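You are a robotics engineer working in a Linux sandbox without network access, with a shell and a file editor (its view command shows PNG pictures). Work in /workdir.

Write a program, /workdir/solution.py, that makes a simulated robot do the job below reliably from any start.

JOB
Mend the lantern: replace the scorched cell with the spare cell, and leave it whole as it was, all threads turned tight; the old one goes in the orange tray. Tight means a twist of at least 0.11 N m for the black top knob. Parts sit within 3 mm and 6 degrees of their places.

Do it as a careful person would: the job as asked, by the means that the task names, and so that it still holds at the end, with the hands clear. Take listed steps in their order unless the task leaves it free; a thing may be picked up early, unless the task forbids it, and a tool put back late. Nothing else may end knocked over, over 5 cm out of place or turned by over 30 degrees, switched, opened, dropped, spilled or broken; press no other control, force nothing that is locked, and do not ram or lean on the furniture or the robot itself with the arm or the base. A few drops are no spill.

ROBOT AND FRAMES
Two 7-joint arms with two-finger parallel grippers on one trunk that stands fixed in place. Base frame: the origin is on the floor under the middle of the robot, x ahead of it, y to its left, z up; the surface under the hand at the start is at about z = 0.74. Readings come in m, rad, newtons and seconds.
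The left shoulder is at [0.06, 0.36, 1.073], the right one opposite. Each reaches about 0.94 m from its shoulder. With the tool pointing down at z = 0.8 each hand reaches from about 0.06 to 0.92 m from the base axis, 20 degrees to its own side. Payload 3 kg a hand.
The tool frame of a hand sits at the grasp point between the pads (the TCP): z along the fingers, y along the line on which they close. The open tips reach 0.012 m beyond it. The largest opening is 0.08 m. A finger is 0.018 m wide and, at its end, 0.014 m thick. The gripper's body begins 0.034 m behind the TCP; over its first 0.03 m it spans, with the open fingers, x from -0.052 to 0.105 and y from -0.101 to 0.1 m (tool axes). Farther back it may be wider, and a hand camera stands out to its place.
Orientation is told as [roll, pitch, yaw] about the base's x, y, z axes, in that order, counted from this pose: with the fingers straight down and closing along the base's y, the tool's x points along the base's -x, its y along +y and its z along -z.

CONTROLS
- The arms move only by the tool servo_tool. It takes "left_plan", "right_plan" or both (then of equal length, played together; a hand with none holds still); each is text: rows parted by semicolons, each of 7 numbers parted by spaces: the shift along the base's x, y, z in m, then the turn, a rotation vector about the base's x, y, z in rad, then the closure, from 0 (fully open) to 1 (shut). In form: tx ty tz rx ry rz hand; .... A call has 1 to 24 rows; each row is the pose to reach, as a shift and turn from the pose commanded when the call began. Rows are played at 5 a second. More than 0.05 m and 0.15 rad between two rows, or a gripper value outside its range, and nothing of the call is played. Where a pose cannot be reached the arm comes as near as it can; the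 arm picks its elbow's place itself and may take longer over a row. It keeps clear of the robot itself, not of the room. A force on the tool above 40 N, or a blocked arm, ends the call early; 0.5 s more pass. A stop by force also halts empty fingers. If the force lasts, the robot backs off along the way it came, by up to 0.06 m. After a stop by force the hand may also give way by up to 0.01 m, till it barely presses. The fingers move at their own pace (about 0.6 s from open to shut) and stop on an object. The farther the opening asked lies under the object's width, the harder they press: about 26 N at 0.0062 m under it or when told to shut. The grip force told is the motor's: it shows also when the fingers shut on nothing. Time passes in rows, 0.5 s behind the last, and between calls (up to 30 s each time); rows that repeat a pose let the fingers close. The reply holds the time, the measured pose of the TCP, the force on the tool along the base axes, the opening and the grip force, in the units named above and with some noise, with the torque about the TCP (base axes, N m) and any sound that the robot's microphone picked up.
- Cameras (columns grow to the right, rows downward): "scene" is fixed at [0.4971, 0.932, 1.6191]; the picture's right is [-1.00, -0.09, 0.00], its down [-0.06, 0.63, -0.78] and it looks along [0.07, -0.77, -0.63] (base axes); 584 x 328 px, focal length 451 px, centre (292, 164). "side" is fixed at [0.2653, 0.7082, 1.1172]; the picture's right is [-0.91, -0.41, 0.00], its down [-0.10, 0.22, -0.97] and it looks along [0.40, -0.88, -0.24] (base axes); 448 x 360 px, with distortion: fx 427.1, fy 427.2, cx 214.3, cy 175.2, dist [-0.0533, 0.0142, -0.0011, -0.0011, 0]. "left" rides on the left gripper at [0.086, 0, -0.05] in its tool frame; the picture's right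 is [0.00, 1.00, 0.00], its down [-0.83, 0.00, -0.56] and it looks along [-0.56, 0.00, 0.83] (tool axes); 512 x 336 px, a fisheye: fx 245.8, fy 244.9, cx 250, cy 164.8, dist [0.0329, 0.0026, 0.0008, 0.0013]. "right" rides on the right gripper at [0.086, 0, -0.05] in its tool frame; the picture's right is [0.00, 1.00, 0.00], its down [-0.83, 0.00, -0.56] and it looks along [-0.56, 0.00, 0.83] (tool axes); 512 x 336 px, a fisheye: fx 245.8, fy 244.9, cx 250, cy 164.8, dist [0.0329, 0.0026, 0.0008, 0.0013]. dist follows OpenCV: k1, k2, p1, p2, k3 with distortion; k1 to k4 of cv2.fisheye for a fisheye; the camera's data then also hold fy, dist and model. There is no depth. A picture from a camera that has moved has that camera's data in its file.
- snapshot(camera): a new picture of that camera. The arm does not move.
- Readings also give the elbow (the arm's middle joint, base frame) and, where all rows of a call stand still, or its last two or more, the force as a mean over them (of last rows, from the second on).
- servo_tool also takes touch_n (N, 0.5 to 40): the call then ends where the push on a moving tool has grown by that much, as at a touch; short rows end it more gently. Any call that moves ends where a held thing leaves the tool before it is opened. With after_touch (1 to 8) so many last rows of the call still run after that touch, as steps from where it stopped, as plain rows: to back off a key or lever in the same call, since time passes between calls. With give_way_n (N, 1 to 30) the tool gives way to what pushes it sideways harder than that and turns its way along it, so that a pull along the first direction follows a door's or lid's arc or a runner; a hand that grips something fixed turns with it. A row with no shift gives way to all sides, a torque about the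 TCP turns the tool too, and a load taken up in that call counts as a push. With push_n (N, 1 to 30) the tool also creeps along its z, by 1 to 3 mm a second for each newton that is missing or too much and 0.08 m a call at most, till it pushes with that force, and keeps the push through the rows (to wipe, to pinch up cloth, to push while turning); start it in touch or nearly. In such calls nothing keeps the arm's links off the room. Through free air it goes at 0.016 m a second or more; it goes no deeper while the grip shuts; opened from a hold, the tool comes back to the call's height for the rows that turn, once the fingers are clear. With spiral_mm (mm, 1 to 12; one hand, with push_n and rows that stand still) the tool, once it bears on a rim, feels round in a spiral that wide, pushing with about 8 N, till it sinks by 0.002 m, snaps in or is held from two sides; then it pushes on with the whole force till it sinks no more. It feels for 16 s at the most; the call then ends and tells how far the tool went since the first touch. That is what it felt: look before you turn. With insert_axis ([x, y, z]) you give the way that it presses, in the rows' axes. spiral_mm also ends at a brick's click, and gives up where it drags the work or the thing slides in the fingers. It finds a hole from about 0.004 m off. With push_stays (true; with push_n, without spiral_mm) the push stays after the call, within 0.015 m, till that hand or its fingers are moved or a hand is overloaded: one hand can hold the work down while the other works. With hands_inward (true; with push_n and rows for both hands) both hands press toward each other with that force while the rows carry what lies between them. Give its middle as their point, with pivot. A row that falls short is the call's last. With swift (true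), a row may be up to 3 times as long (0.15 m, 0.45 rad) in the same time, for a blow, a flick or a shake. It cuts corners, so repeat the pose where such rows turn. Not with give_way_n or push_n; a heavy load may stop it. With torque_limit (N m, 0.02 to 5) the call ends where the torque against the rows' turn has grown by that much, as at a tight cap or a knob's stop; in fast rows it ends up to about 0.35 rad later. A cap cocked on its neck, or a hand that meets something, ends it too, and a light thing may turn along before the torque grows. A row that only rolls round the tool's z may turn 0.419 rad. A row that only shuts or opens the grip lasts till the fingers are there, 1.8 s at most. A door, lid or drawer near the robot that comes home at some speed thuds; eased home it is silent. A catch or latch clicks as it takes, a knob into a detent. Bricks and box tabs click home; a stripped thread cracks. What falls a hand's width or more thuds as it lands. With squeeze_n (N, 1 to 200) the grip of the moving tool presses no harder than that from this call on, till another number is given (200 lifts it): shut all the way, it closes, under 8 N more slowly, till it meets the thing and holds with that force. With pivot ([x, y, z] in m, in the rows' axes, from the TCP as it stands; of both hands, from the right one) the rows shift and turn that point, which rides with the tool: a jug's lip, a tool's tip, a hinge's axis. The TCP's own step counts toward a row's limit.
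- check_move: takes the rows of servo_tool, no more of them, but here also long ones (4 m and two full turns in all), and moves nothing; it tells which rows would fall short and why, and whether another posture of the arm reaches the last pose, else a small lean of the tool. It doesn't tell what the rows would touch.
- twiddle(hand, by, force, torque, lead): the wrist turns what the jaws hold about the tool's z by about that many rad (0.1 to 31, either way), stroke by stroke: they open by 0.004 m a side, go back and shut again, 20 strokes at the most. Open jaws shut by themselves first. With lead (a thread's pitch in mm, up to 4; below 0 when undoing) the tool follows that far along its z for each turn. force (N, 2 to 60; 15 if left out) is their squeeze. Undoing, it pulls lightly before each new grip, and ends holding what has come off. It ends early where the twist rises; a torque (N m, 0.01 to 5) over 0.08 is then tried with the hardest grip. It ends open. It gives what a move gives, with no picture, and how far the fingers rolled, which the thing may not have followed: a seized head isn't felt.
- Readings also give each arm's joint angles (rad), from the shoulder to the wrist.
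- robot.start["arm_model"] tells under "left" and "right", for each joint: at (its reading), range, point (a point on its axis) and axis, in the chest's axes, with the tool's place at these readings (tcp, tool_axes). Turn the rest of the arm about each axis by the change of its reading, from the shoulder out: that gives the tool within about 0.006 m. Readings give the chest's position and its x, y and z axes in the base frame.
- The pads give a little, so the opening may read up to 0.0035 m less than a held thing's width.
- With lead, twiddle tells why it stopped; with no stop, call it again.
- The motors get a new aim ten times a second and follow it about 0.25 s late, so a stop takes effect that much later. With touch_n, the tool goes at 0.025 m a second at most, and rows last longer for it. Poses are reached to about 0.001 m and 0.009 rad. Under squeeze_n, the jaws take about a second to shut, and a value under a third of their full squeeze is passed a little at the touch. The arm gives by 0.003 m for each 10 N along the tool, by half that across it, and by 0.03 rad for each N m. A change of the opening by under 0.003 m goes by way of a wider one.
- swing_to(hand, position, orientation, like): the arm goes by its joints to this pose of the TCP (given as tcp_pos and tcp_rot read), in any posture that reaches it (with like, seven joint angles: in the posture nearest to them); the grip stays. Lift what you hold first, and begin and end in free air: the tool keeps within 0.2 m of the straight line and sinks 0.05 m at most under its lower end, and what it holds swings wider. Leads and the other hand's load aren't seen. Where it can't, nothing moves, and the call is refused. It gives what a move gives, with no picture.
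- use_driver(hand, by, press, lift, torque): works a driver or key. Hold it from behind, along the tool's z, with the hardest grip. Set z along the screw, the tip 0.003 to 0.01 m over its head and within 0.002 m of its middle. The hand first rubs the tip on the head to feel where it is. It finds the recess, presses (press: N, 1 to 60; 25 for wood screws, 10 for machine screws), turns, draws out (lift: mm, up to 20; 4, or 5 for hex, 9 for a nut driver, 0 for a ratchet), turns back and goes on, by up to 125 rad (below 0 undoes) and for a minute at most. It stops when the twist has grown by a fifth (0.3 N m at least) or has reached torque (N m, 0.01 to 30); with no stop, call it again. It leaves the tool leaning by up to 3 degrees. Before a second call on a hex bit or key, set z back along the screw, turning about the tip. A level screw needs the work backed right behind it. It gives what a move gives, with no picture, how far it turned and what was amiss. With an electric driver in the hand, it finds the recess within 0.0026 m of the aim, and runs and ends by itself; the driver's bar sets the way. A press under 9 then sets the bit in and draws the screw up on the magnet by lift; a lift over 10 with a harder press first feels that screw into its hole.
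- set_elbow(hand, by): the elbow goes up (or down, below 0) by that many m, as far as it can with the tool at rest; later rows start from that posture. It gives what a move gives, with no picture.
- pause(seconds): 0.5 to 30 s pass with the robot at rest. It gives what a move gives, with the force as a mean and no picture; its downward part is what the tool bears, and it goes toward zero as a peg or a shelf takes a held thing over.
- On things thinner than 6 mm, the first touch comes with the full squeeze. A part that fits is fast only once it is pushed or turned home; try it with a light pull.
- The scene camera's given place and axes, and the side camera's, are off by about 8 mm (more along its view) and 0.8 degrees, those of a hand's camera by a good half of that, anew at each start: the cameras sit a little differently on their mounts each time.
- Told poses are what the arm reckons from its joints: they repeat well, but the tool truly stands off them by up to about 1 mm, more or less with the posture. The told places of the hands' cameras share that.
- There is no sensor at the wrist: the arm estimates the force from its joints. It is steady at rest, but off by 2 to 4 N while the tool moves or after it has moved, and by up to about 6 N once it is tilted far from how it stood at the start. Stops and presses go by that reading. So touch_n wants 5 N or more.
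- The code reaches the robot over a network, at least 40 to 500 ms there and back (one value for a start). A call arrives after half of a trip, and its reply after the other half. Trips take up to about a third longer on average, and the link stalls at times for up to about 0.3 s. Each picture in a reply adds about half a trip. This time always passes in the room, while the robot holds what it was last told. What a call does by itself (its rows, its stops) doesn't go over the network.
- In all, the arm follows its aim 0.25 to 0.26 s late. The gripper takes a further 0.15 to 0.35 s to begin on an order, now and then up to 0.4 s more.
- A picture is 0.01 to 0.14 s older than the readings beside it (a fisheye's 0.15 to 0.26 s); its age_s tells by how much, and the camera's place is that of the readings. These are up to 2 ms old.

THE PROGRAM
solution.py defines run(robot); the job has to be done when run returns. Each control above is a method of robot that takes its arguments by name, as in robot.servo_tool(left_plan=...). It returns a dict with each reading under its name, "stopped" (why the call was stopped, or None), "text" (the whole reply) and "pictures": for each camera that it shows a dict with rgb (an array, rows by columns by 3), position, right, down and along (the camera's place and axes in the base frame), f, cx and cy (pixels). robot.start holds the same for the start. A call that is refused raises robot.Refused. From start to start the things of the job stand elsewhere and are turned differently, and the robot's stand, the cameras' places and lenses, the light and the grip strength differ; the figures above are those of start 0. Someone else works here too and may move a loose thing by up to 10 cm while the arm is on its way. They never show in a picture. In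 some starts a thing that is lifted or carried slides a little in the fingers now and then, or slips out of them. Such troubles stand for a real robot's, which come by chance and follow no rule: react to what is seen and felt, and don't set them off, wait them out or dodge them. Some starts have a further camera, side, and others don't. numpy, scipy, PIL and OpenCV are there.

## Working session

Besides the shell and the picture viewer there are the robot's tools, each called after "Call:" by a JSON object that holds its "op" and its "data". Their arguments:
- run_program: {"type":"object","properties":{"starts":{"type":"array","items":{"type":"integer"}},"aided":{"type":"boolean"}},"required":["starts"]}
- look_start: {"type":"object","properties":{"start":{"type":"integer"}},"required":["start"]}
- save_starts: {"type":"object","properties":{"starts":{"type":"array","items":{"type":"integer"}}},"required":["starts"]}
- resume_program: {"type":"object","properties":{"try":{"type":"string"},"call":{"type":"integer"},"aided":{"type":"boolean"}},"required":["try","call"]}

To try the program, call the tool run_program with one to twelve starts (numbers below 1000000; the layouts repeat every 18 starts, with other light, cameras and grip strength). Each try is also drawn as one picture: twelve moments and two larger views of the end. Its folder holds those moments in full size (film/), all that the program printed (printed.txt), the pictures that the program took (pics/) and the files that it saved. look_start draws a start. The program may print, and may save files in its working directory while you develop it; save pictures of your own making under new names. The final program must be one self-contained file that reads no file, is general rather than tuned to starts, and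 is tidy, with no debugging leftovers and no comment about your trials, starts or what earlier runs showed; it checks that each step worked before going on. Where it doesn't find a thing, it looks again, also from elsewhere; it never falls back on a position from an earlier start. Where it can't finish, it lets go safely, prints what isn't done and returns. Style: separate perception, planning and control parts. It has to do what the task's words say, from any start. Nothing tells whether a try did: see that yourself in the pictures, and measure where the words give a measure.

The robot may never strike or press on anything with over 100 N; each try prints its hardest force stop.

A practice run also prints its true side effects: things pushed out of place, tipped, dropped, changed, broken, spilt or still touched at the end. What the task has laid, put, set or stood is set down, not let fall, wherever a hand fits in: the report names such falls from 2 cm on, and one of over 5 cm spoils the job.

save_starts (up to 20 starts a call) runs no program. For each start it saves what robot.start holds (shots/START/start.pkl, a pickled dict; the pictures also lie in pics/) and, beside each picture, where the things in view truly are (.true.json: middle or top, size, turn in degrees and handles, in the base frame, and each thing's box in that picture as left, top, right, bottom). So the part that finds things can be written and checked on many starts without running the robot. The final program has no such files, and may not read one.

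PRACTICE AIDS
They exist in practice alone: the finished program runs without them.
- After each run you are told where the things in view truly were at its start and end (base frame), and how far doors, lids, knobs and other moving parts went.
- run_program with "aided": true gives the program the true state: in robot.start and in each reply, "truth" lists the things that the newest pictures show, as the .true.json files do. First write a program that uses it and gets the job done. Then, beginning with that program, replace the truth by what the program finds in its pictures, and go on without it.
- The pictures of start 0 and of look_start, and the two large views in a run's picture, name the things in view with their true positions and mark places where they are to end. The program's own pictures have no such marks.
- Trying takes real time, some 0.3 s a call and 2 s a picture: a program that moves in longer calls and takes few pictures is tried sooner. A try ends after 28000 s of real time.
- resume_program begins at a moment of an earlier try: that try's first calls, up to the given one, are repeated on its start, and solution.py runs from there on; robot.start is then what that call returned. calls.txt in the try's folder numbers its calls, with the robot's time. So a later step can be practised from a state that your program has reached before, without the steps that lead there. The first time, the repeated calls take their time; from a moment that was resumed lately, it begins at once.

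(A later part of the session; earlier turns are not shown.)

```bash
cd /workdir; ls runs | tail -3; ls -la --time-style=full-iso runs/014_start0/printed.txt runs/014_start9/printed.txt runs/014_start0/p001* runs/014_start9/p001*; cut -c1-210 runs/014_start0/printed.txt | head -150
```

```text
013_start5
014_start0
014_start9
-rw-r--r-- 1 agent agent 518113 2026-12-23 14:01:16.104766968 +0000 runs/014_start0/p001_survey0.pkl
-rw-r--r-- 1 agent agent  17856 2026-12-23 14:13:16.586912806 +0000 runs/014_start0/printed.txt
-rw-r--r-- 1 agent agent 518259 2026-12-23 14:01:17.722034674 +0000 runs/014_start9/p001_survey0.pkl
-rw-r--r-- 1 agent agent  16492 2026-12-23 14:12:49.192342972 +0000 runs/014_start9/printed.txt
t4 c2 p001 survey0 w=0.0799 F=[ 0.9  0.  -2. ]  foot [ 0.5465 -0.112 ] yaw -142.0
t7 c3 p002 survey1 w=0.0799 F=[ 1.6 -0.8 -2. ]  foot [ 0.5465 -0.112 ] yaw -142.0
t11 c4 p003 calib0 w=0.0799 F=[ 2.1  0.8 -0.8]  foot [ 0.5465 -0.112 ] yaw -142.0
t14 c5 p004 calib1 w=0.0799 F=[ 1.4  0.8 -1.2]  foot [ 0.5465 -0.112 ] yaw -142.0
t16 c6 p005 calib2 w=0.0799 F=[ 1.3  0.2 -1.5]  foot [ 0.5465 -0.112 ] yaw -142.0
t20 c7 p006 calib3 w=0.0799 F=[ 0.   0.3 -1.4]  foot [ 0.5465 -0.112 ] yaw -142.0
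t23 c8 p007 calib4 w=0.0799 F=[ 1.7 -0.4 -1.2]  foot [ 0.5465 -0.112 ] yaw -142.0
t32 c10 p008 knob_hover w=0.0500 F=[ 1.5 -0.2 -1.2]  knob [0.546, -0.113, 0.874] yaw -142.0 tilt 0 inhand [-0.  -0.2 55.7] foot [ 0.5465 -0.112 ] yaw -142.0
[[-0.1, 0.0, 0.3]]
t39 c12 p009 un0 w=0.0397 F=[ 0.9  0.8 -0.5]  knob [0.546, -0.113, 0.875] yaw 71.0 tilt 0 inhand [ 0.3 -0.4  5.3] foot [ 0.5465 -0.112 ] yaw -142.0
t47 c15 p010 un1 w=0.0397 F=[ 1.4  0.  -0.3]  knob [0.546, -0.113, 0.875] yaw -77.0 tilt 0 inhand [ 0.2 -0.4  5.5] foot [ 0.5465 -0.112 ] yaw -142.0
t56 c19 p011 un2 w=0.0397 F=[ 1.2 -0.7 -1.3]  knob [0.546, -0.113, 0.876] yaw 136.0 tilt 0 inhand [-0.2 -0.2  5. ] foot [ 0.5465 -0.112 ] yaw -142.0
t62 c20 p012 un3 w=0.0397 F=[ 1.8  0.  -1.5]  knob [0.546, -0.113, 0.876] yaw -12.0 tilt 0 inhand [-0.8 -0.2  5.5] foot [ 0.5465 -0.112 ] yaw -142.0
t69 c22 p013 un4 w=0.0397 F=[ 0.8 -2.  -2.2]  knob [0.546, -0.113, 0.877] yaw -160.0 tilt 0 inhand [ 0.8 -0.4  5.9] foot [ 0.5465 -0.112 ] yaw -142.0
t78 c26 p014 un5 w=0.0397 F=[ 1.5 -0.5 -0.7]  knob [0.545, -0.113, 0.877] yaw 52.0 tilt 0 inhand [ 1.6 -0.2  5. ] foot [ 0.5451 -0.1127] yaw -140.0
t86 c30 p015 un6 w=0.0400 F=[ 1.6 -1.1 -2.3]  knob [0.545, -0.113, 0.878] yaw -96.0 tilt 0 inhand [ 0.  -0.3  5.2] foot [ 0.5454 -0.1131] yaw -139.0
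t93 c31 p016 un7 w=0.0402 F=[ 1.7  0.1 -2.3]  knob [0.544, -0.113, 0.879] yaw 116.0 tilt 0 inhand [ 0.8 -1.2  5.3] foot [ 0.5447 -0.1134] yaw -138.0
t101 c35 p017 un8 w=0.0402 F=[ 1.3 -1.3 -2.2]  knob [0.544, -0.113, 0.879] yaw -32.0 tilt 0 inhand [-0.5 -0.2  6.1] foot [ 0.5447 -0.1124] yaw -138.0
t110 c39 p018 un9 w=0.0402 F=[ 0.6  0.1 -1.7]  knob [0.545, -0.113, 0.88] yaw -180.0 tilt 0 inhand [-0.7  0.1  6.1] foot [ 0.545  -0.1127] yaw -137.0
t114 c41 p019 un_last w=0.0281 F=[ 1.8 -0.9 -0.8]  knob [0.545, -0.112, 0.88] yaw 32.0 tilt 0 inhand [-0.9 -0.5  5.1] foot [ 0.545  -0.1127] yaw -137.0
t115 c42 p020 un_pull w=0.0281 F=[ 1.8  1.2 -1. ]  knob [0.545, -0.113, 0.886] yaw 32.0 tilt 0 inhand [-0.4  0.1  4.4] foot [ 0.545  -0.1127] yaw -137.0
az spare (np.float64(0.025636676870014176), np.float64(0.0332669388927982), np.float64(2.2689280275926285))
spot knob (np.float64(0.026260796994393258), np.float64(0.03728598167385725), array([0.46 , 0.04 , 0.755]))
t125 c46 p021 knob_lifted w=0.0281 F=[ 1.4  0.  -1.4]  knob [0.546, -0.113, 0.916] yaw -117.0 tilt 0 inhand [-0.9  0.   4.6] foot [ 0.545  -0.1127] yaw -137.0
t129 c48 p022 knob_carried w=0.0281 F=[ 0.5  0.6 -0.2]  knob [0.46, 0.04, 0.77] yaw -117.0 tilt 0 inhand [-0.3  0.3  4.9]
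   touch stopped in row 10 (right hand): the force on the tool changed by as much as was asked; the commanded pose now lies on the row's line, as far along as the tool got -0.00039999999999995595
t134 c51 p023 knob_parked w=0.0502 F=[ 2.2  0.1 -1.9]  knob [0.461, 0.039, 0.75] yaw -117.0 tilt 0 inhand [-1.4 -1.  55. ]
t138 c54 p024 hood_hover w=0.0799 F=[ 2.5  0.3 -0.2]  hood [0.545, -0.113, 0.809] yaw -137.0 tilt 0 inhand [-0.3 -0.4 90.2] foot [ 0.545  -0.1127] yaw -137.0
t141 c56 p025 hood_around w=0.0751 F=[ 2.  -0.9 -0.4]  hood [0.545, -0.113, 0.809] yaw -137.0 tilt 0 inhand [ 0.2 -0.  39.6]
t143 c57 p026 hood_gripped w=0.0502 F=[ 1.7 -1.1 -0.5]  hood [0.545, -0.113, 0.809] yaw -137.0 tilt 0 inhand [ 0.2  0.  39.8]
spot hood (np.float64(0.02547432630184604), np.float64(0.03586062143225222), array([ 0.58 , -0.3  ,  0.835]))
t145 c58 p027 hood_lifted w=0.0502 F=[ 0.7  0.  -2.7]  hood [0.544, -0.113, 0.945] yaw -137.0 tilt 1 inhand [ 0.6  0.2 40. ] foot [ 0.545  -0.1127] yaw -137.0
t149 c60 p028 hood_carried w=0.0502 F=[ 1.5 -0.3 -0.6]  hood [0.58, -0.301, 0.815] yaw -136.0 tilt 1 inhand [ 0.5 -0.4 40.2]
   touch stopped in row 9 (right hand): the force on the tool changed by as much as was asked; the commanded pose now lies on the row's line, as far along as the tool got -0.00019999999999997797
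t154 c63 p029 hood_parked w=0.0753 F=[ 0.9 -0.3 -2.1]  hood [0.58, -0.3, 0.795] yaw -136.0 tilt 0 inhand [ 0.3 -0.1 89.7]
t158 c66 p030 deck_hover w=0.0799 F=[ 0.1 -0.1 -0.6]  deck [0.545, -0.113, 0.836] yaw -137.0 tilt 0 inhand [ 0.2  0.4 56.1] foot [ 0.545  -0.1127] yaw -137.0
t163 c71 p031 deck_around w=0.0500 F=[ 2.4  0.4 -1.4]  deck [0.545, -0.113, 0.836] yaw -137.0 tilt 0 inhand [-0.3  0.6  6.9]
t165 c72 p032 deck_gripped w=0.0216 F=[ 3.2 -0.1 -1.8]  deck [0.545, -0.113, 0.836] yaw -137.0 tilt 0 inhand [-0.2  0.1  6.8]
spot deck (np.float64(0.025228481501884864), np.float64(0.035660036568121466), array([ 0.74 , -0.1  ,  0.764]))
t166 c73 p033 deck_lifted w=0.0216 F=[ 1.7 -0.1 -2.5]  deck [0.545, -0.113, 0.913] yaw -136.0 tilt 1 inhand [-0.6  0.8  7.4] foot [ 0.545  -0.1127] yaw -137.0
t170 c75 p034 deck_carried w=0.0216 F=[ 2.1  0.3 -0.8]  deck [0.74, -0.1, 0.777] yaw -136.0 tilt 0 inhand [0.6 0.2 7.2]
   touch stopped in row 9 (right hand): the force on the tool changed by as much as was asked; the commanded pose now lies on the row's line, as far along as the tool got -9.999999999998899e-05
t175 c78 p035 deck_parked w=0.0497 F=[ 1.9  0.2 -1.1]  deck [0.741, -0.1, 0.757] yaw -136.0 tilt 0 inhand [-1.2  0.2 56.7]
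t179 c80 p036 cells w=0.0497 F=[ 3.  -0.2 -1.2]  old [0.534, -0.101, 0.786] yaw -137.0 tilt 0 inhand [ 40.5  12.1 143.9] foot [ 0.545  -0.1127] yaw -137.0
SCORCHED at 270.1162225634251 az 133.11622256342508
t184 c83 p037 old_hover w=0.0316 F=[ 1.  -0.4 -1.4]  old [0.534, -0.101, 0.786] yaw -137.0 tilt 0 inhand [15.7  1.  81.1] foot [ 0.545  -0.1127] yaw -137.0
t189 c88 p038 old_around w=0.0316 F=[ 1.4 -0.4 -2.4]  old [0.534, -0.101, 0.786] yaw -137.0 tilt 0 inhand [10.9 -0.3 23.7]
t190 c89 p039 old_gripped w=0.0175 F=[ 1.3 -0.5 -2.4]  old [0.534, -0.1, 0.787] yaw -137.0 tilt 1 inhand [10.6 -0.  22.1]
t191 c90 p040 old_lifted w=0.0175 F=[ 0.8 -0.8 -4. ]  old [0.534, -0.1, 0.832] yaw -137.0 tilt 1 inhand [10.3 -0.  22.4] foot [ 0.545  -0.1127] yaw -137.0
spot old (np.float64(0.029738195779041587), np.float64(0.03623608441916831), array([ 0.44 , -0.12 ,  0.798]))
t198 c94 p041 old_carried w=0.0175 F=[ 0.2  0.7 -1.5]  old [0.444, -0.121, 0.793] yaw -90.0 tilt 1 inhand [10.4 -0.8 22. ]
   touch stopped in row 9 (right hand): the force on the tool changed by as much as was asked; the commanded pose now lies on the row's line, as far along as the tool got
t203 c97 p042 old_parked w=0.0394 F=[ 1.2  0.1 -2.4]  old [0.445, -0.121, 0.772] yaw -90.0 tilt 0 inhand [38.4 -0.8 63.2]
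az old (np.float64(0.03), np.float64(0.053540457833951685), np.float64(3.141592653589793))
t216 c101 p043 old_hover w=0.0500 F=[ 0.3 -0.8  1.4]  old [0.445, -0.121, 0.772] yaw -90.0 tilt 0 inhand [15.5 -0.6 81.8] foot [ 0.545  -0.1127] yaw -137.0
t219 c104 p044 old_around w=0.0500 F=[-1.5  0.2  0.1]  old [0.445, -0.121, 0.772] yaw -90.0 tilt 0 inhand [11.  -0.2 23. ]
t220 c105 p045 old_gripped w=0.0175 F=[-1.3  0.2  0.2]  old [0.445, -0.121, 0.773] yaw -90.0 tilt 0 inhand [10.8  0.1 22.4]
t222 c106 p046 old_lifted w=0.0175 F=[-1.1  0.9  0.1]  old [0.445, -0.121, 0.812] yaw -90.0 tilt 1 inhand [11.3 -0.2 23.3]
t227 c108 p047 tray_look w=0.0175 F=[1.5 0.  1.9]  old [0.699, 0.206, 0.957] yaw -104.0 tilt 35 inhand [11.1 -0.1 23.1] tray [0.83, 0.174, 0.754] yaw -90.0 tilt 0 inhand [-123.2   -0.5  226.5]
   REACH [0.7094 0.2039 0.9796]
   REACH [0.7118 0.202  0.9766]
t237 c111 p048 tray_over w=0.0175 F=[-0.8 -0.4 -0.3]  old [0.721, 0.195, 0.954] yaw 52.0 tilt 36 inhand [11.2 -0.1 22.8] tray [0.83, 0.174, 0.754] yaw -90.0 tilt 0 inhand [107.  -50.3 224.3]
   REACH [0.712  0.2013 0.9755]
   touch stopped in row 11 (left hand): the force on the tool changed by as much as was asked; the commanded pose now lies on the row's line, as far along as the tool got [0.7124 0.2014 0.7939]
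t254 c116 p049 tray_down w=0.0175 F=[0.7 0.3 1.2]  old [0.721, 0.194, 0.771] yaw 52.0 tilt 36 inhand [10.9  0.5 23.1]
   REACH [0.7207 0.1983 0.8009]
t256 c118 p050 tray_done w=0.0305 F=[ 0.  -0.5  1.3]  old [0.706, 0.206, 0.749] yaw 52.0 tilt 90 inhand [-17.3   2.7  51.6]
   REACH [0.7208 0.1986 0.8031]
az spare (np.float64(0.025636676870014176), np.float64(0.0332669388927982), np.float64(2.2689280275926285))
t274 c124 p051 spare_hover w=0.0494 F=[ 0.8 -1.8 -0.5]  spare [0.67, 0.0, 0.772] yaw -13.0 tilt 0 inhand [15.6  0.1 81.6] foot [ 0.545  -0.1127] yaw -137.0
t279 c129 p052 spare_around w=0.0494 F=[ 0.8  0.1 -2.4]  spare [0.67, 0.0, 0.772] yaw -13.0 tilt 0 inhand [11.3  0.1 23.2]
t280 c130 p053 spare_gripped w=0.0175 F=[ 0.9  0.1 -2.3]  spare [0.67, 0.0, 0.773] yaw -13.0 tilt 0 inhand [10.7  0.  22.4]
   MOVED spare cell [0.67, 0.0, 0.773] [0.67, -0.001, 0.813] -13.0
t282 c131 p054 spare_lifted w=0.0175 F=[ 0.3 -1.  -3.2]  spare [0.67, -0.001, 0.813] yaw -13.0 tilt 0 inhand [10.9 -0.5 22.4]
   MOVED spare cell [0.67, -0.001, 0.813] [0.513, -0.078, 0.832] -10.0
t287 c134 p055 spare_near w=0.0175 F=[ 0.7 -1.3 -2.6]  spare [0.513, -0.078, 0.832] yaw -10.0 tilt 0 inhand [11.1 -0.1 22. ] foot [ 0.545  -0.1127] yaw -137.0
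   MOVED spare cell [0.513, -0.078, 0.832] [0.533, -0.1, 0.823] -10.0
t288 c135 p056 spare_over w=0.0175 F=[ 0.  -0.1 -2.9]  spare [0.533, -0.1, 0.823] yaw -10.0 tilt 0 inhand [11.   0.3 22.4] foot [ 0.545  -0.1127] yaw -137.0
   align [[0.4, -0.3, -4.5], [-0.3, 0.5, 0.3], [-0.1, -0.9, 0.1]]
   insert spare (0, 0) True h 0.5 xy [-0.3 -0.2] [ 0.4 -0.7 -0.6]
   MOVED spare cell [0.533, -0.1, 0.823] [0.533, -0.101, 0.787] -10.0
t294 c139 p057 spare_in w=0.0175 F=[ 0.4 -0.7 -0.6]  spare [0.533, -0.101, 0.787] yaw -10.0 tilt 0 inhand [10.9 -0.2 22.5] foot [ 0.545  -0.1127] yaw -137.0
t298 c142 p058 spare_left w=0.0305 F=[ 1.5 -0.3 -2.4]  spare [0.533, -0.101, 0.786] yaw -10.0 tilt 0 inhand [14.1 -0.7 94.1] foot [ 0.545  -0.1127] yaw -137.0
t304 c145 p059 deck_hover w=0.0799 F=[ 0.9 -0.9 -1.1]  deck [0.741, -0.1, 0.757] yaw -136.0 tilt 0 inhand [ 0.1  0.5 57.6] foot [ 0.545  -0.1127] yaw -137.0
t306 c147 p060 deck_around w=0.0497 F=[ 1.4 -2.3 -1. ]  deck [0.741, -0.1, 0.757] yaw -136.0 tilt 0 inhand [0.3 0.  6.8]
t308 c148 p061 deck_gripped w=0.0216 F=[ 1.  -2.  -0.7]  deck [0.741, -0.1, 0.757] yaw -136.0 tilt 0 inhand [ 0.2 -0.1  6.6]
t309 c149 p062 deck_lifted2 w=0.0216 F=[ 0.9 -1.1 -2.1]  deck [0.74, -0.1, 0.787] yaw -136.0 tilt 0 inhand [ 0.9 -0.3  6.8]
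t314 c152 p063 deck_over w=0.0216 F=[ 0.6  0.4 -0.8]  deck [0.545, -0.112, 0.897] yaw -136.0 tilt 0 inhand [0.3 0.4 6.4] foot [ 0.545  -0.1127] yaw -137.0
   align [[-0.0, -0.7, -5.0], [0.0, 0.2, 0.3]]
   insert deck (0, 0) True h 0.3 xy [ 0.4 -0.2] [ 2.   0.3 -0.5]
t320 c154 p064 deck_in w=0.0216 F=[ 2.   0.3 -0.5]  deck [0.545, -0.113, 0.836] yaw -136.0 tilt 0 inhand [0.7 0.3 6.7] foot [ 0.545  -0.1127] yaw -137.0
t322 c156 p065 deck_on w=0.0497 F=[ 1.1 -0.2 -2.7]  deck [0.545, -0.113, 0.836] yaw -136.0 tilt 0 inhand [ 0.8  0.4 84.1] foot [ 0.545  -0.1127] yaw -137.0
t327 c159 p066 hood_hover w=0.0797 F=[ 1.3 -0.7 -0.1]  hood [0.58, -0.3, 0.795] yaw -136.0 tilt 0 inhand [ 0.3  0.3 89.9] foot [ 0.545  -0.1127] yaw -137.0
t332 c164 p067 hood_around w=0.0745 F=[ 1.2 -0.7  0. ]  hood [0.58, -0.3, 0.795] yaw -136.0 tilt 0 inhand [ 0.3 -0.2 39.8]
t333 c165 p068 hood_gripped w=0.0502 F=[ 0.9 -0.9 -0.5]  hood [0.58, -0.3, 0.795] yaw -136.0 tilt 0 inhand [ 0.2 -0.3 40.2]
t335 c166 p069 hood_lifted2 w=0.0502 F=[ 0.7  0.  -2.7]  hood [0.58, -0.3, 0.825] yaw -136.0 tilt 0 inhand [ 0.1 -0.2 40.6]
t339 c169 p070 hood_over w=0.0502 F=[ 1.7 -0.4 -1.2]  hood [0.545, -0.113, 0.935] yaw -135.0 tilt 0 inhand [ 0.2 -0.3 39.6] foot [ 0.545  -0.1127] yaw -137.0
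t341 c170 p071 hood_over2 w=0.0502 F=[ 1.3 -0.3 -0.2]  hood [0.545, -0.113, 0.835] yaw -135.0 tilt 0 inhand [-0.2 -0.4 39.9] foot [ 0.545  -0.1127] yaw -137.0
   align [[0.4, 0.2, -2.3], [-0.3, 0.2, -0.2]]
   insert hood (0, 0) True h 0.5 xy [ 0.3 -0.2] [ 1.5 -1.4  0.3]
t344 c172 p072 hood_in w=0.0502 F=[ 1.5 -1.4  0.3]  hood [0.545, -0.113, 0.809] yaw -135.0 tilt 0 inhand [ 0.5 -0.4 40.1] foot [ 0.545  -0.1127] yaw -137.0
t347 c174 p073 hood_on w=0.0751 F=[ 1.8  0.3 -1.8]  hood [0.545, -0.113, 0.809] yaw -135.0 tilt 0 inhand [  0.2  -0.8 111.1] foot [ 0.545  -0.1127] yaw -137.0
t352 c177 p074 knob_hover w=0.0799 F=[ 2.  -1.1 -1.5]  knob [0.461, 0.039, 0.75] yaw -117.0 tilt 0 inhand [-0.1 -0.2 55.5] foot [ 0.545  -0.1127] yaw -137.0
t354 c179 p075 knob_around w=0.0500 F=[ 1.3 -0.5 -1.2]  knob [0.461, 0.039, 0.75] yaw -117.0 tilt 0 inhand [-0.  -0.4  4.7]
t356 c180 p076 knob_gripped w=0.0281 F=[ 1.3 -0.5 -1.7]  knob [0.461, 0.04, 0.75] yaw -117.0 tilt 0 inhand [-0.   0.5  4.6]
t357 c181 p077 knob_lifted2 w=0.0281 F=[ 0.9 -0.4 -2.4]  knob [0.461, 0.039, 0.78] yaw -117.0 tilt 1 inhand [-0.5 -0.1  5. ]
t367 c185 p078 knob_over w=0.0281 F=[ 1.6 -0.9 -1.5]  knob [0.545, -0.113, 0.889] yaw 32.0 tilt 0 inhand [ 0.2 -0.4  4.9] foot [ 0.545  -0.1127] yaw -137.0
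   align [[-0.0, 0.3, -4.0], [-0.5, 0.0, -0.1], [-0.3, 0.1, -0.1]]
   insert knob (0, 0) True h 5.6 xy [ 0.4 -0.6] [ 1.9 -1.4 -0.7]
t370 c188 p079 knob_in w=0.0281 F=[ 1.9 -1.4 -0.7]  knob [0.545, -0.113, 0.88] yaw 32.0 tilt 0 inhand [-0.3 -0.5  4.5] foot [ 0.545  -0.1137] yaw -137.0
t376 c189 p080 on0 w=0.0402 F=[ 1.6 -1.8 -1. ]  knob [0.545, -0.112, 0.879] yaw 180.0 tilt 0 inhand [ 0.4 -1.   5.4] foot [ 0.5444 -0.1121] yaw -139.0
t384 c193 p081 on1 w=0.0402 F=[ 0.7  0.9 -2.5]  knob [0.545, -0.112, 0.879] yaw -33.0 tilt 0 inhand [-0.6  0.4  4.8] foot [ 0.5451 -0.1117] yaw -140.0
t393 c197 p082 on2 w=0.0402 F=[ 2.1 -0.4 -1.5]  knob [0.546, -0.112, 0.878] yaw 116.0 tilt 0 inhand [ 1.1 -0.1  5.8] foot [ 0.5455 -0.112 ] yaw -142.0
t402 c201 p083 on3 w=0.0402 F=[ 1.5  0.2 -2.1]  knob [0.546, -0.112, 0.878] yaw -97.0 tilt 0 inhand [-0.1  0.3  4.4] foot [ 0.5455 -0.112 ] yaw -142.0
t409 c204 p084 on4 w=0.0402 F=[ 1.5 -0.7 -1.1]  knob [0.546, -0.112, 0.877] yaw 51.0 tilt 0 inhand [-0.   0.4  5.7] foot [ 0.5455 -0.112 ] yaw -142.0
t418 c208 p085 on5 w=0.0400 F=[ 0.8  0.5 -1.2]  knob [0.546, -0.112, 0.876] yaw -161.0 tilt 0 inhand [-0.2  0.1  6.1] foot [ 0.5455 -0.112 ] yaw -142.0
t424 c209 p086 on6 w=0.0397 F=[ 0.7  0.5 -2. ]  knob [0.546, -0.112, 0.876] yaw -13.0 tilt 0 inhand [-0.2  0.5  5.5] foot [ 0.5455 -0.112 ] yaw -142.0
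t432 c213 p087 on7 w=0.0397 F=[ 1.5 -0.2 -0.7]  knob [0.546, -0.112, 0.875] yaw 135.0 tilt 0 inhand [-1.   0.4  5.5] foot [ 0.5465 -0.112 ] yaw -142.0
    None 2.1069860000956675 [-0.1   0.14 -0.14] [0.5 1.  1.6]
t439 c219 p088 tight0 w=0.0275 F=[0.5 1.  1.6]  knob [0.546, -0.112, 0.875] yaw 106.0 tilt 0 inhand [0.6 0.1 5.1] foot [ 0.5465 -0.112 ] yaw -142.0
    None 1.604 [-0.15  0.25  0.01] [2.2 0.1 2. ]
t440 c220 p089 tight1 w=0.0275 F=[2.2 0.1 2. ]  knob [0.546, -0.112, 0.875] yaw 77.0 tilt 0 inhand [0.2 0.5 5.1] foot [ 0.5465 -0.112 ] yaw -142.0
    None 1.105 [-0.11  0.07  0.03] [2.3 1.3 2.9]
t442 c221 p090 tight2 w=0.0275 F=[2.3 1.3 2.9]  knob [0.546, -0.112, 0.875] yaw 48.0 tilt 0 inhand [0.2 0.8 5.1] foot [ 0.5465 -0.113 ] yaw -142.0
    None 0.6059999999999999 [-0.08  0.2  -0.02] [4.6 0.3 3.2]
t444 c222 p091 tight3 w=0.0275 F=[4.6 0.3 3.2]  knob [0.545, -0.113, 0.875] yaw 20.0 tilt 0 inhand [1.4 0.1 5.3] foot [ 0.5462 -0.1126] yaw -143.0
    None 0.10301400021933649 [-0.06  0.04 -0.1 ] [ 4.3 -1.8  0. ]
t446 c223 p092 tight4 w=0.0275 F=[ 4.3 -1.8  0. ]  knob [0.545, -0.112, 0.875] yaw -9.0 tilt 1 inhand [0.9 0.6 5.2] foot [ 0.545  -0.1133] yaw -144.0
    None -0.3959899999233327 [-0.04  0.11  0.06] [ 0.5 -3.5  3.1]
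t447 c224 p093 tight5 w=0.0275 F=[ 0.5 -3.5  3.1]  knob [0.545, -0.112, 0.875] yaw -38.0 tilt 1 inhand [1.4 0.2 5.1] foot [ 0.546  -0.1133] yaw -144.0
    None -0.8939979999976666 [-0.26  0.09 -0.06] [ 1.6 -1.7  0.7]
t449 c225 p094 tight6 w=0.0275 F=[ 1.6 -1.7  0.7]  knob [0.545, -0.112, 0.875] yaw -66.0 tilt 0 inhand [1.6 0.1 4.9] foot [ 0.546  -0.1133] yaw -144.0
    None -1.392 [ 0.17  0.14 -0.01] [ 0.5 -2.2 -0.9]
t451 c226 p095 tight7 w=0.0275 F=[ 0.5 -2.2 -0.9]  knob [0.545, -0.111, 0.875] yaw -95.0 tilt 1 inhand [1.2 0.  5.4] foot [ 0.5447 -0.1119] yaw -145.0
    None 2.098 [-0.12  0.1  -0.01] [ 0.2 -0.3  2. ]
t467 c233 p096 tight8 w=0.0281 F=[ 0.2 -0.3  2. ]  knob [0.545, -0.113, 0.875] yaw -123.0 tilt 0 inhand [0.1 0.4 4.7] foot [ 0.5457 -0.1129] yaw -145.0
    None 1.5989999999999998 [ 0.    0.   -0.11] [-0.5 -1.5  1.8]
t469 c234 p097 tight9 w=0.0281 F=[-0.5 -1.5  1.8]  knob [0.545, -0.113, 0.874] yaw -152.0 tilt 0 inhand [0.4 0.4 5.7] foot [ 0.5457 -0.1129] yaw -145.0
    None 1.1 [-0.12  0.09  0.05] [ 0.2 -0.4  1.6]
t470 c235 p098 tight10 w=0.0281 F=[ 0.2 -0.4  1.6]  knob [0.545, -0.113, 0.874] yaw 180.0 tilt 0 inhand [0.6 0.4 5.6] foot [ 0.5457 -0.1129] yaw -145.0
    None 0.5989999999999998 [-0.13  0.06 -0.12] [ 1.1 -1.3  2.4]
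t472 c236 p099 tight11 w=0.0281 F=[ 1.1 -1.3  2.4]  knob [0.545, -0.113, 0.874] yaw 151.0 tilt 0 inhand [0.9 0.  5.6] foot [ 0.5457 -0.1129] yaw -145.0
    None 0.09900599999900006 [-0.25  0.1  -0.01] [ 1.2 -1.3  0.5]
t474 c237 p100 tight12 w=0.0281 F=[ 1.2 -1.3  0.5]  knob [0.545, -0.112, 0.874] yaw 122.0 tilt 0 inhand [0.7 0.6 5.6] foot [ 0.5457 -0.1129] yaw -145.0
    None -0.3999959999973335 [-0.02  0.09  0.08] [ 0.2 -1.3  2.4]
t475 c238 p101 tight13 w=0.0281 F=[ 0.2 -1.3  2.4]  knob [0.545, -0.112, 0.874] yaw 94.0 tilt 0 inhand [0.8 0.2 5.5] foot [ 0.5457 -0.1129] yaw -145.0
t478 c240 p102 done w=0.0602 F=[ 0.2 -0.5 -2.2]  knob [0.545, -0.113, 0.874] yaw 94.0 tilt 0 inhand [-0.3 -0.6 64.6] foot [ 0.5457 -0.1129] yaw -145.0
t481 c241 p103 end w=0.0602 F=[ 1.   0.8 -2. ] 
```

View /workdir/runs/014_start0/film.png

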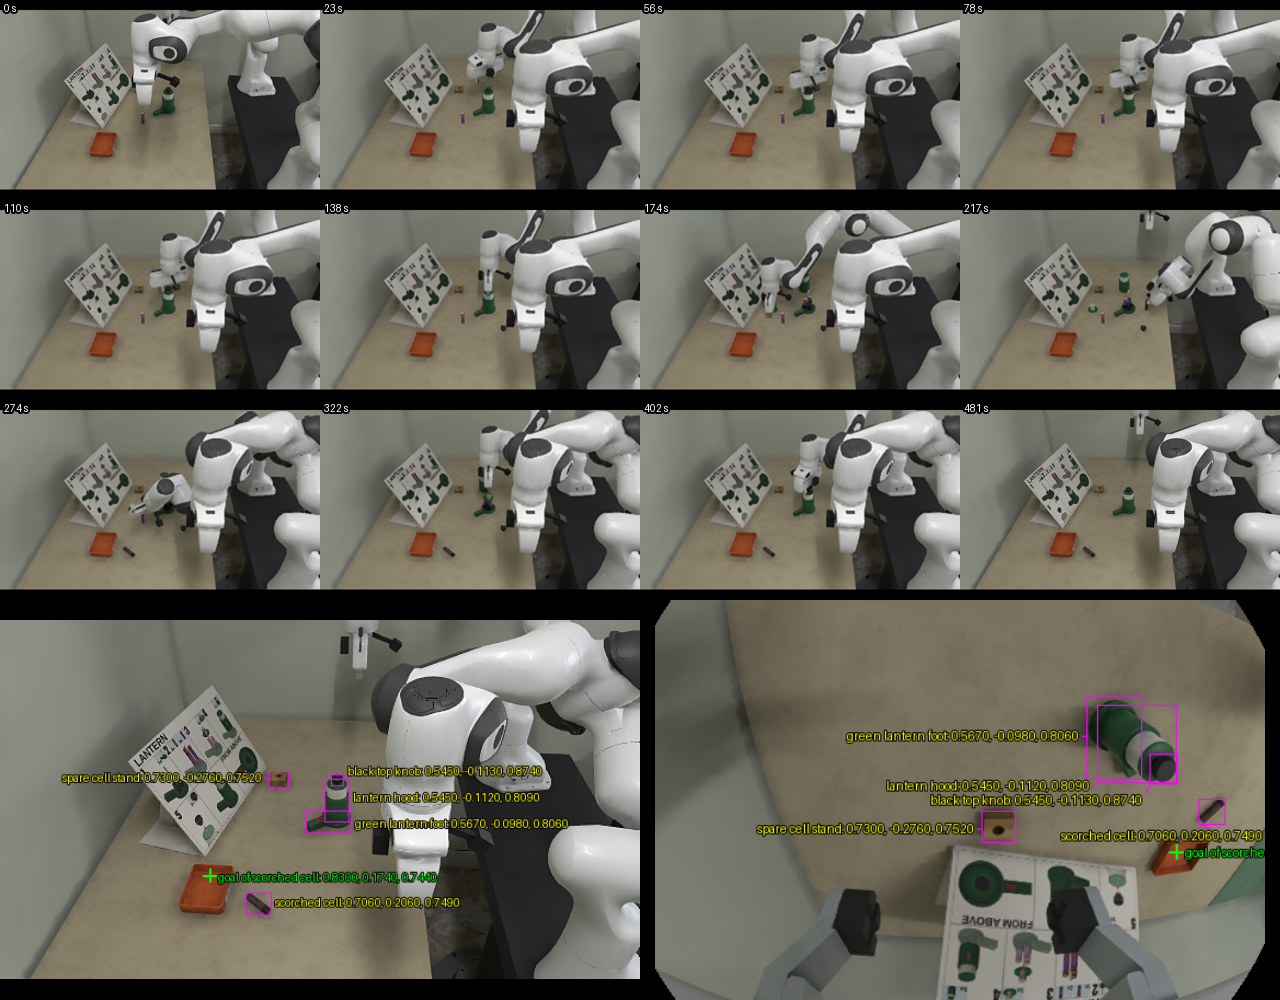

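```bash
cd /workdir && cut -c1-200 runs/014_start9/printed.txt | grep -v 'touch stopped' | sed -n '9,110p' | sed 's/foot \[/f[/; s/inhand/ih/' | grep -E 'un[0-9_]|SCOR|REACH|STOP|insert|align|spot|tray|on[0-9]|MOVED o|MOVED g|SOUND'; python - <<'E'
import pickle
d=pickle.load(open('/workdir/shots/0/start.pkl','rb'))
print(d['arm_model']['left']['range'],d['arm_model']['left']['at'],d['left_tcp_pos']); print(d['arm_model']['right']['at'],d['right_tcp_pos'])
E
```

```text
t42 c14 p009 un0 w=0.0402 F=[ 1.6 -2.2  1.2]  knob [0.805, -0.161, 0.875] yaw 153.0 tilt 0 ih [ 0.5 -0.1  5.4] f[ 0.8054 -0.1613] yaw -59.0
t49 c16 p010 un1 w=0.0400 F=[ 0.8 -2.5  0.7]  knob [0.805, -0.161, 0.875] yaw 5.0 tilt 0 ih [-0.4  0.5  5.1] f[ 0.8054 -0.1613] yaw -59.0
t57 c20 p011 un2 w=0.0398 F=[-1.1 -1.9 -1.5]  knob [0.805, -0.161, 0.876] yaw -142.0 tilt 0 ih [ 0.2 -0.9  6. ] f[ 0.8054 -0.1613] yaw -59.0
t66 c24 p012 un3 w=0.0398 F=[ 0.8 -1.6  0.3]  knob [0.807, -0.161, 0.876] yaw 70.0 tilt 0 ih [-1.   1.1  6.8] f[ 0.8062 -0.1618] yaw -57.0
t73 c26 p013 un4 w=0.0395 F=[-1.1 -1.7 -0.7]  knob [0.807, -0.161, 0.877] yaw -77.0 tilt 0 ih [-0.6  0.4  5.3] f[ 0.8072 -0.1618] yaw -57.0
t81 c29 p014 un5 w=0.0397 F=[ 0.5 -1.8 -1.4]  knob [0.808, -0.161, 0.877] yaw 135.0 tilt 0 ih [-0.3  0.5  5.5] f[ 0.8075 -0.1616] yaw -56.0
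t90 c33 p015 un6 w=0.0397 F=[ 1.4 -0.6 -1.4]  knob [0.808, -0.161, 0.878] yaw -12.0 tilt 0 ih [-0.1 -0.3  5.7] f[ 0.8079 -0.1613] yaw -55.0
t96 c34 p016 un7 w=0.0398 F=[-0.2 -1.7  1.2]  knob [0.808, -0.161, 0.879] yaw -160.0 tilt 0 ih [0.7 0.  5.7] f[ 0.8079 -0.1613] yaw -55.0
t103 c36 p017 un8 w=0.0398 F=[-0.4 -1.5  1.3]  knob [0.808, -0.161, 0.879] yaw 53.0 tilt 0 ih [-0.5 -0.9  6.1] f[ 0.8079 -0.1613] yaw -55.0
t112 c40 p018 un9 w=0.0402 F=[ 0.5 -1.   0.6]  knob [0.808, -0.161, 0.88] yaw -95.0 tilt 0 ih [0.  0.1 5.2] f[ 0.8079 -0.1613] yaw -55.0
t115 c41 p019 un_last w=0.0282 F=[-0.3 -1.4  1. ]  knob [0.809, -0.161, 0.881] yaw 117.0 tilt 0 ih [-0.1 -0.7  5.2] f[ 0.8079 -0.1613] yaw -55.0
t116 c42 p020 un_pull w=0.0282 F=[-1.4 -1.4  0.2]  knob [0.809, -0.162, 0.886] yaw 117.0 tilt 0 ih [0.7 0.1 5.4] f[ 0.8079 -0.1613] yaw -55.0
spot knob (np.float64(0.026537084703305708), np.float64(0.035811368471219567), array([ 0.64 , -0.14 ,  0.755]))
spot hood (np.float64(0.022510092297343732), np.float64(0.039366663462154394), array([0.66 , 0.04 , 0.835]))
spot deck (np.float64(0.024110437437719956), np.float64(0.03579643458101779), array([ 0.64 , -0.3  ,  0.764]))
SCORCHED at 269.88950685258044 az 214.88950685258044
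t200 c93 p041 tray_look w=0.0174 F=[ 1.3 -1.4 -0.1]  old [0.712, 0.008, 0.957] yaw -60.0 tilt 35 ih [11.   0.3 22.9] tray [0.83, 0.074, 0.754] yaw -90.0 tilt 0 inhand [-123.7   -0.3  226.1]
t210 c96 p042 tray_over w=0.0174 F=[1.9 0.6 1.5]  old [0.828, 0.074, 0.861] yaw 119.0 tilt 73 ih [10.6 -0.5 22.8] tray [0.83, 0.074, 0.754] yaw -90.0 tilt 0 inhand [-53.7   0.3 108.4]
t214 c98 p043 tray_down w=0.0174 F=[ 1.4 -1.6  5.3]  old [0.83, 0.073, 0.76] yaw 119.0 tilt 77 ih [11.7  0.2 21.8]
t218 c100 p044 tray_done w=0.0294 F=[ 1.7 -2.   0.5]  old [0.83, 0.073, 0.753] yaw 119.0 tilt 90 ih [-55.1   1.  107.5]
   align [[1.0, -0.0, -3.5], [-0.6, 0.6, -0.6], [0.4, -0.4, 0.5]]
   insert spare (0, 0) True h 0.3 xy [ 0.2 -0.2] [ 1.4 -2.6  1.4]
   align [[-0.1, -0.3, -3.0], [-0.4, 0.3, 0.4], [-0.4, -0.1, 0.1]]
   insert deck (0, 0) True h -0.5 xy [0.  0.2] [-0.9  0.1  1.3]
   REACH [0.6983 0.1232 0.9658]
   align [[-1.1, -0.2, -2.3], [0.0, 0.4, -0.2], [-0.1, 0.3, -0.2]]
   insert hood (0, 0) True h 0.6 xy [0.9 0.4] [ 0.9 -2.2  0.9]
   align [[-0.1, -0.3, -5.0], [-0.5, 0.3, 0.2], [-0.6, 0.3, 0.0]]
   insert knob (0, 0) True h 6.5 xy [-0.   0.5] [ 0.7 -1.8  1.5]
t345 c173 p074 on0 w=0.0402 F=[-0.1 -1.2 -0.9]  knob [0.808, -0.16, 0.879] yaw -95.0 tilt 0 ih [-0.2 -1.   5.5] f[ 0.8079 -0.1603] yaw -55.0
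t352 c175 p075 on1 w=0.0400 F=[ 0.1 -3.5 -0.2]  knob [0.809, -0.16, 0.879] yaw 52.0 tilt 0 ih [ 1.5 -0.3  4.9] f[ 0.8093 -0.16  ] yaw -54.0
t359 c178 p076 on2 w=0.0398 F=[ 0.4 -2.4 -0.3]  knob [0.809, -0.16, 0.878] yaw -161.0 tilt 0 ih [0.3 0.3 6.3] f[ 0.8093 -0.16  ] yaw -54.0
t368 c182 p077 on3 w=0.0398 F=[-1.  -0.3 -1.2]  knob [0.809, -0.16, 0.878] yaw -14.0 tilt 0 ih [-0.5  0.4  5.7] f[ 0.8093 -0.16  ] yaw -54.0
t377 c186 p078 on4 w=0.0397 F=[-0.2 -1.8  0.2]  knob [0.809, -0.16, 0.877] yaw 133.0 tilt 0 ih [ 0.3 -0.4  5.4] f[ 0.8089 -0.1593] yaw -55.0
t386 c190 p079 on5 w=0.0395 F=[-0.2 -1.4  0.3]  knob [0.808, -0.161, 0.876] yaw -79.0 tilt 0 ih [-0.1  1.5  5.6] f[ 0.8082 -0.1618] yaw -57.0
t394 c194 p080 on6 w=0.0397 F=[ 1.4 -3.7  0.6]  knob [0.809, -0.161, 0.876] yaw 68.0 tilt 0 ih [-0.2 -0.9  4.2] f[ 0.8084 -0.1603] yaw -59.0
t403 c198 p081 on7 w=0.0397 F=[ 2.3 -2.7 -0.8]  knob [0.809, -0.161, 0.875] yaw -143.0 tilt 0 ih [-0.1 -1.   5.4] f[ 0.8094 -0.1613] yaw -59.0
[[-2.86234, 2.86234], [-1.72788, 1.72788], [-2.86234, 2.86234], [0.10472, 3.03687], [-2.86234, 2.86234], [-0.57596, 3.12414], [-3.64774, 2.07694]] [0.14329, 0.00733, 0.08046, 1.99753, -0.00105, 1.13691, 0.2248] [0.6022, 0.2368, 1.0948]
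[0.04992, -0.20804, -0.01466, 2.2787, -0.00349, 1.07093, 0.0377] [0.5396, -0.3434, 1.0806]
```

```bash
cd /workdir && cut -c1-200 runs/014_start9/printed.txt | grep -v 'touch stopped' | sed 's/foot \[/f[/; s/inhand/ih/' | grep -E 'hood|REACH'; cat > topng.py <<'E'
import sys,pickle,cv2,numpy as np,glob
# out cols scale pkl...
out,cols,scale=sys.argv[1],int(sys.argv[2]),float(sys.argv[3]); fs=[f for a in sys.argv[4:] for f in sorted(glob.glob(a))]
ims=[cv2.resize(pickle.load(open(f,'rb'))[0]['rgb'][...,::-1],None,fx=scale,fy=scale,interpolation=cv2.INTER_CUBIC if scale>1 else cv2.INTER_AREA) for f in fs]
h,w=ims[0].shape[:2]; rows=(len(ims)+cols-1)//cols; M=np.zeros((rows*h,cols*w,3),np.uint8)
for k,i in enumerate(ims):
    M[k//cols*h:k//cols*h+i.shape[0],k%cols*w:k%cols*w+i.shape[1]]=i
    cv2.putText(M,fs[k].split('/')[-2][4:]+' '+fs[k].split('/')[-1][:-4],(k%cols*w+30,k//cols*h+14),0,0.45,(0,255,255),1)
cv2.imwrite(out,M)
E
python topng.py v/a.png 4 0.9 'runs/014_start9/p00[1-8]*' 'runs/014_start0/p00[1-8]*'
```

```text
   REACH [ 0.7969 -0.1483  0.9388]
t139 c54 p024 hood_hover w=0.0800 F=[0.3 0.4 1.5]  hood [0.809, -0.161, 0.809] yaw -55.0 tilt 0 ih [ 0.6  0.6 89.3] f[ 0.8079 -0.1613] yaw -55.0
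t142 c56 p025 hood_around w=0.0750 F=[ 0.4 -2.5 -0.6]  hood [0.809, -0.161, 0.809] yaw -55.0 tilt 0 ih [ 0.1  0.2 40.8]
t144 c57 p026 hood_gripped w=0.0515 F=[-0.3 -2.8  0. ]  hood [0.809, -0.161, 0.809] yaw -55.0 tilt 0 ih [ 0.2  0.3 40.1]
spot hood (np.float64(0.022510092297343732), np.float64(0.039366663462154394), array([0.66 , 0.04 , 0.835]))
t146 c58 p027 hood_lifted w=0.0515 F=[-1.1 -2.  -1.4]  hood [0.808, -0.162, 0.945] yaw -55.0 tilt 0 ih [ 1.  -0.2 40.2] f[ 0.8079 -0.1613] yaw -55.0
t151 c60 p028 hood_carried w=0.0515 F=[ 1.9 -1.4  0.1]  hood [0.66, 0.04, 0.815] yaw -55.0 tilt 0 ih [ 0.2  0.2 39.5]
t156 c63 p029 hood_parked w=0.0746 F=[ 0.7 -0.4 -1.7]  hood [0.66, 0.04, 0.795] yaw -55.0 tilt 0 ih [-1.   0.3 89.8]
t293 c144 p060 hood_hover w=0.0800 F=[ 0.7 -2.4  0.7]  hood [0.7, 0.124, 0.795] yaw -58.0 tilt 1 ih [-40.5  83.8  90.3] f[ 0.8089 -0.1613] yaw -55.0
t296 c146 p061 hood_around w=0.0750 F=[-0.7 -0.4  0.4]  hood [0.7, 0.124, 0.795] yaw -58.0 tilt 0 ih [-0.1 -0.2 39.9]
t298 c147 p062 hood_gripped w=0.0517 F=[-0.2 -0.5  0.1]  hood [0.7, 0.124, 0.795] yaw -58.0 tilt 0 ih [-0.  -0.1 39.8]
t300 c148 p063 hood_lifted2 w=0.0517 F=[ 0.4 -1.9 -1. ]  hood [0.701, 0.124, 0.825] yaw -58.0 tilt 0 ih [-0.7  0.1 40.1]
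   REACH [0.6983 0.1232 0.9658]
t305 c151 p064 hood_over w=0.0517 F=[ 0.2 -1.8 -0.3]  hood [0.81, -0.161, 0.935] yaw -58.0 tilt 0 ih [-1.2  0.2 39.3] f[ 0.8089 -0.1613] yaw -55.0
t307 c152 p065 hood_over2 w=0.0517 F=[ 0.1 -1.4 -1. ]  hood [0.809, -0.161, 0.835] yaw -58.0 tilt 0 ih [-0.2  0.3 39.6] f[ 0.8089 -0.1613] yaw -55.0
   insert hood (0, 0) True h 0.6 xy [0.9 0.4] [ 0.9 -2.2  0.9]
t311 c155 p066 hood_in w=0.0517 F=[ 0.9 -2.2  0.9]  hood [0.809, -0.161, 0.809] yaw -58.0 tilt 0 ih [-0.4  0.1 39.9] f[ 0.8089 -0.1613] yaw -55.0
t314 c157 p067 hood_on w=0.0747 F=[ 0.8 -0.3 -1.1]  hood [0.809, -0.161, 0.809] yaw -58.0 tilt 0 ih [ -0.4   0.  110.8] f[ 0.8089 -0.1613] yaw -55.0
```

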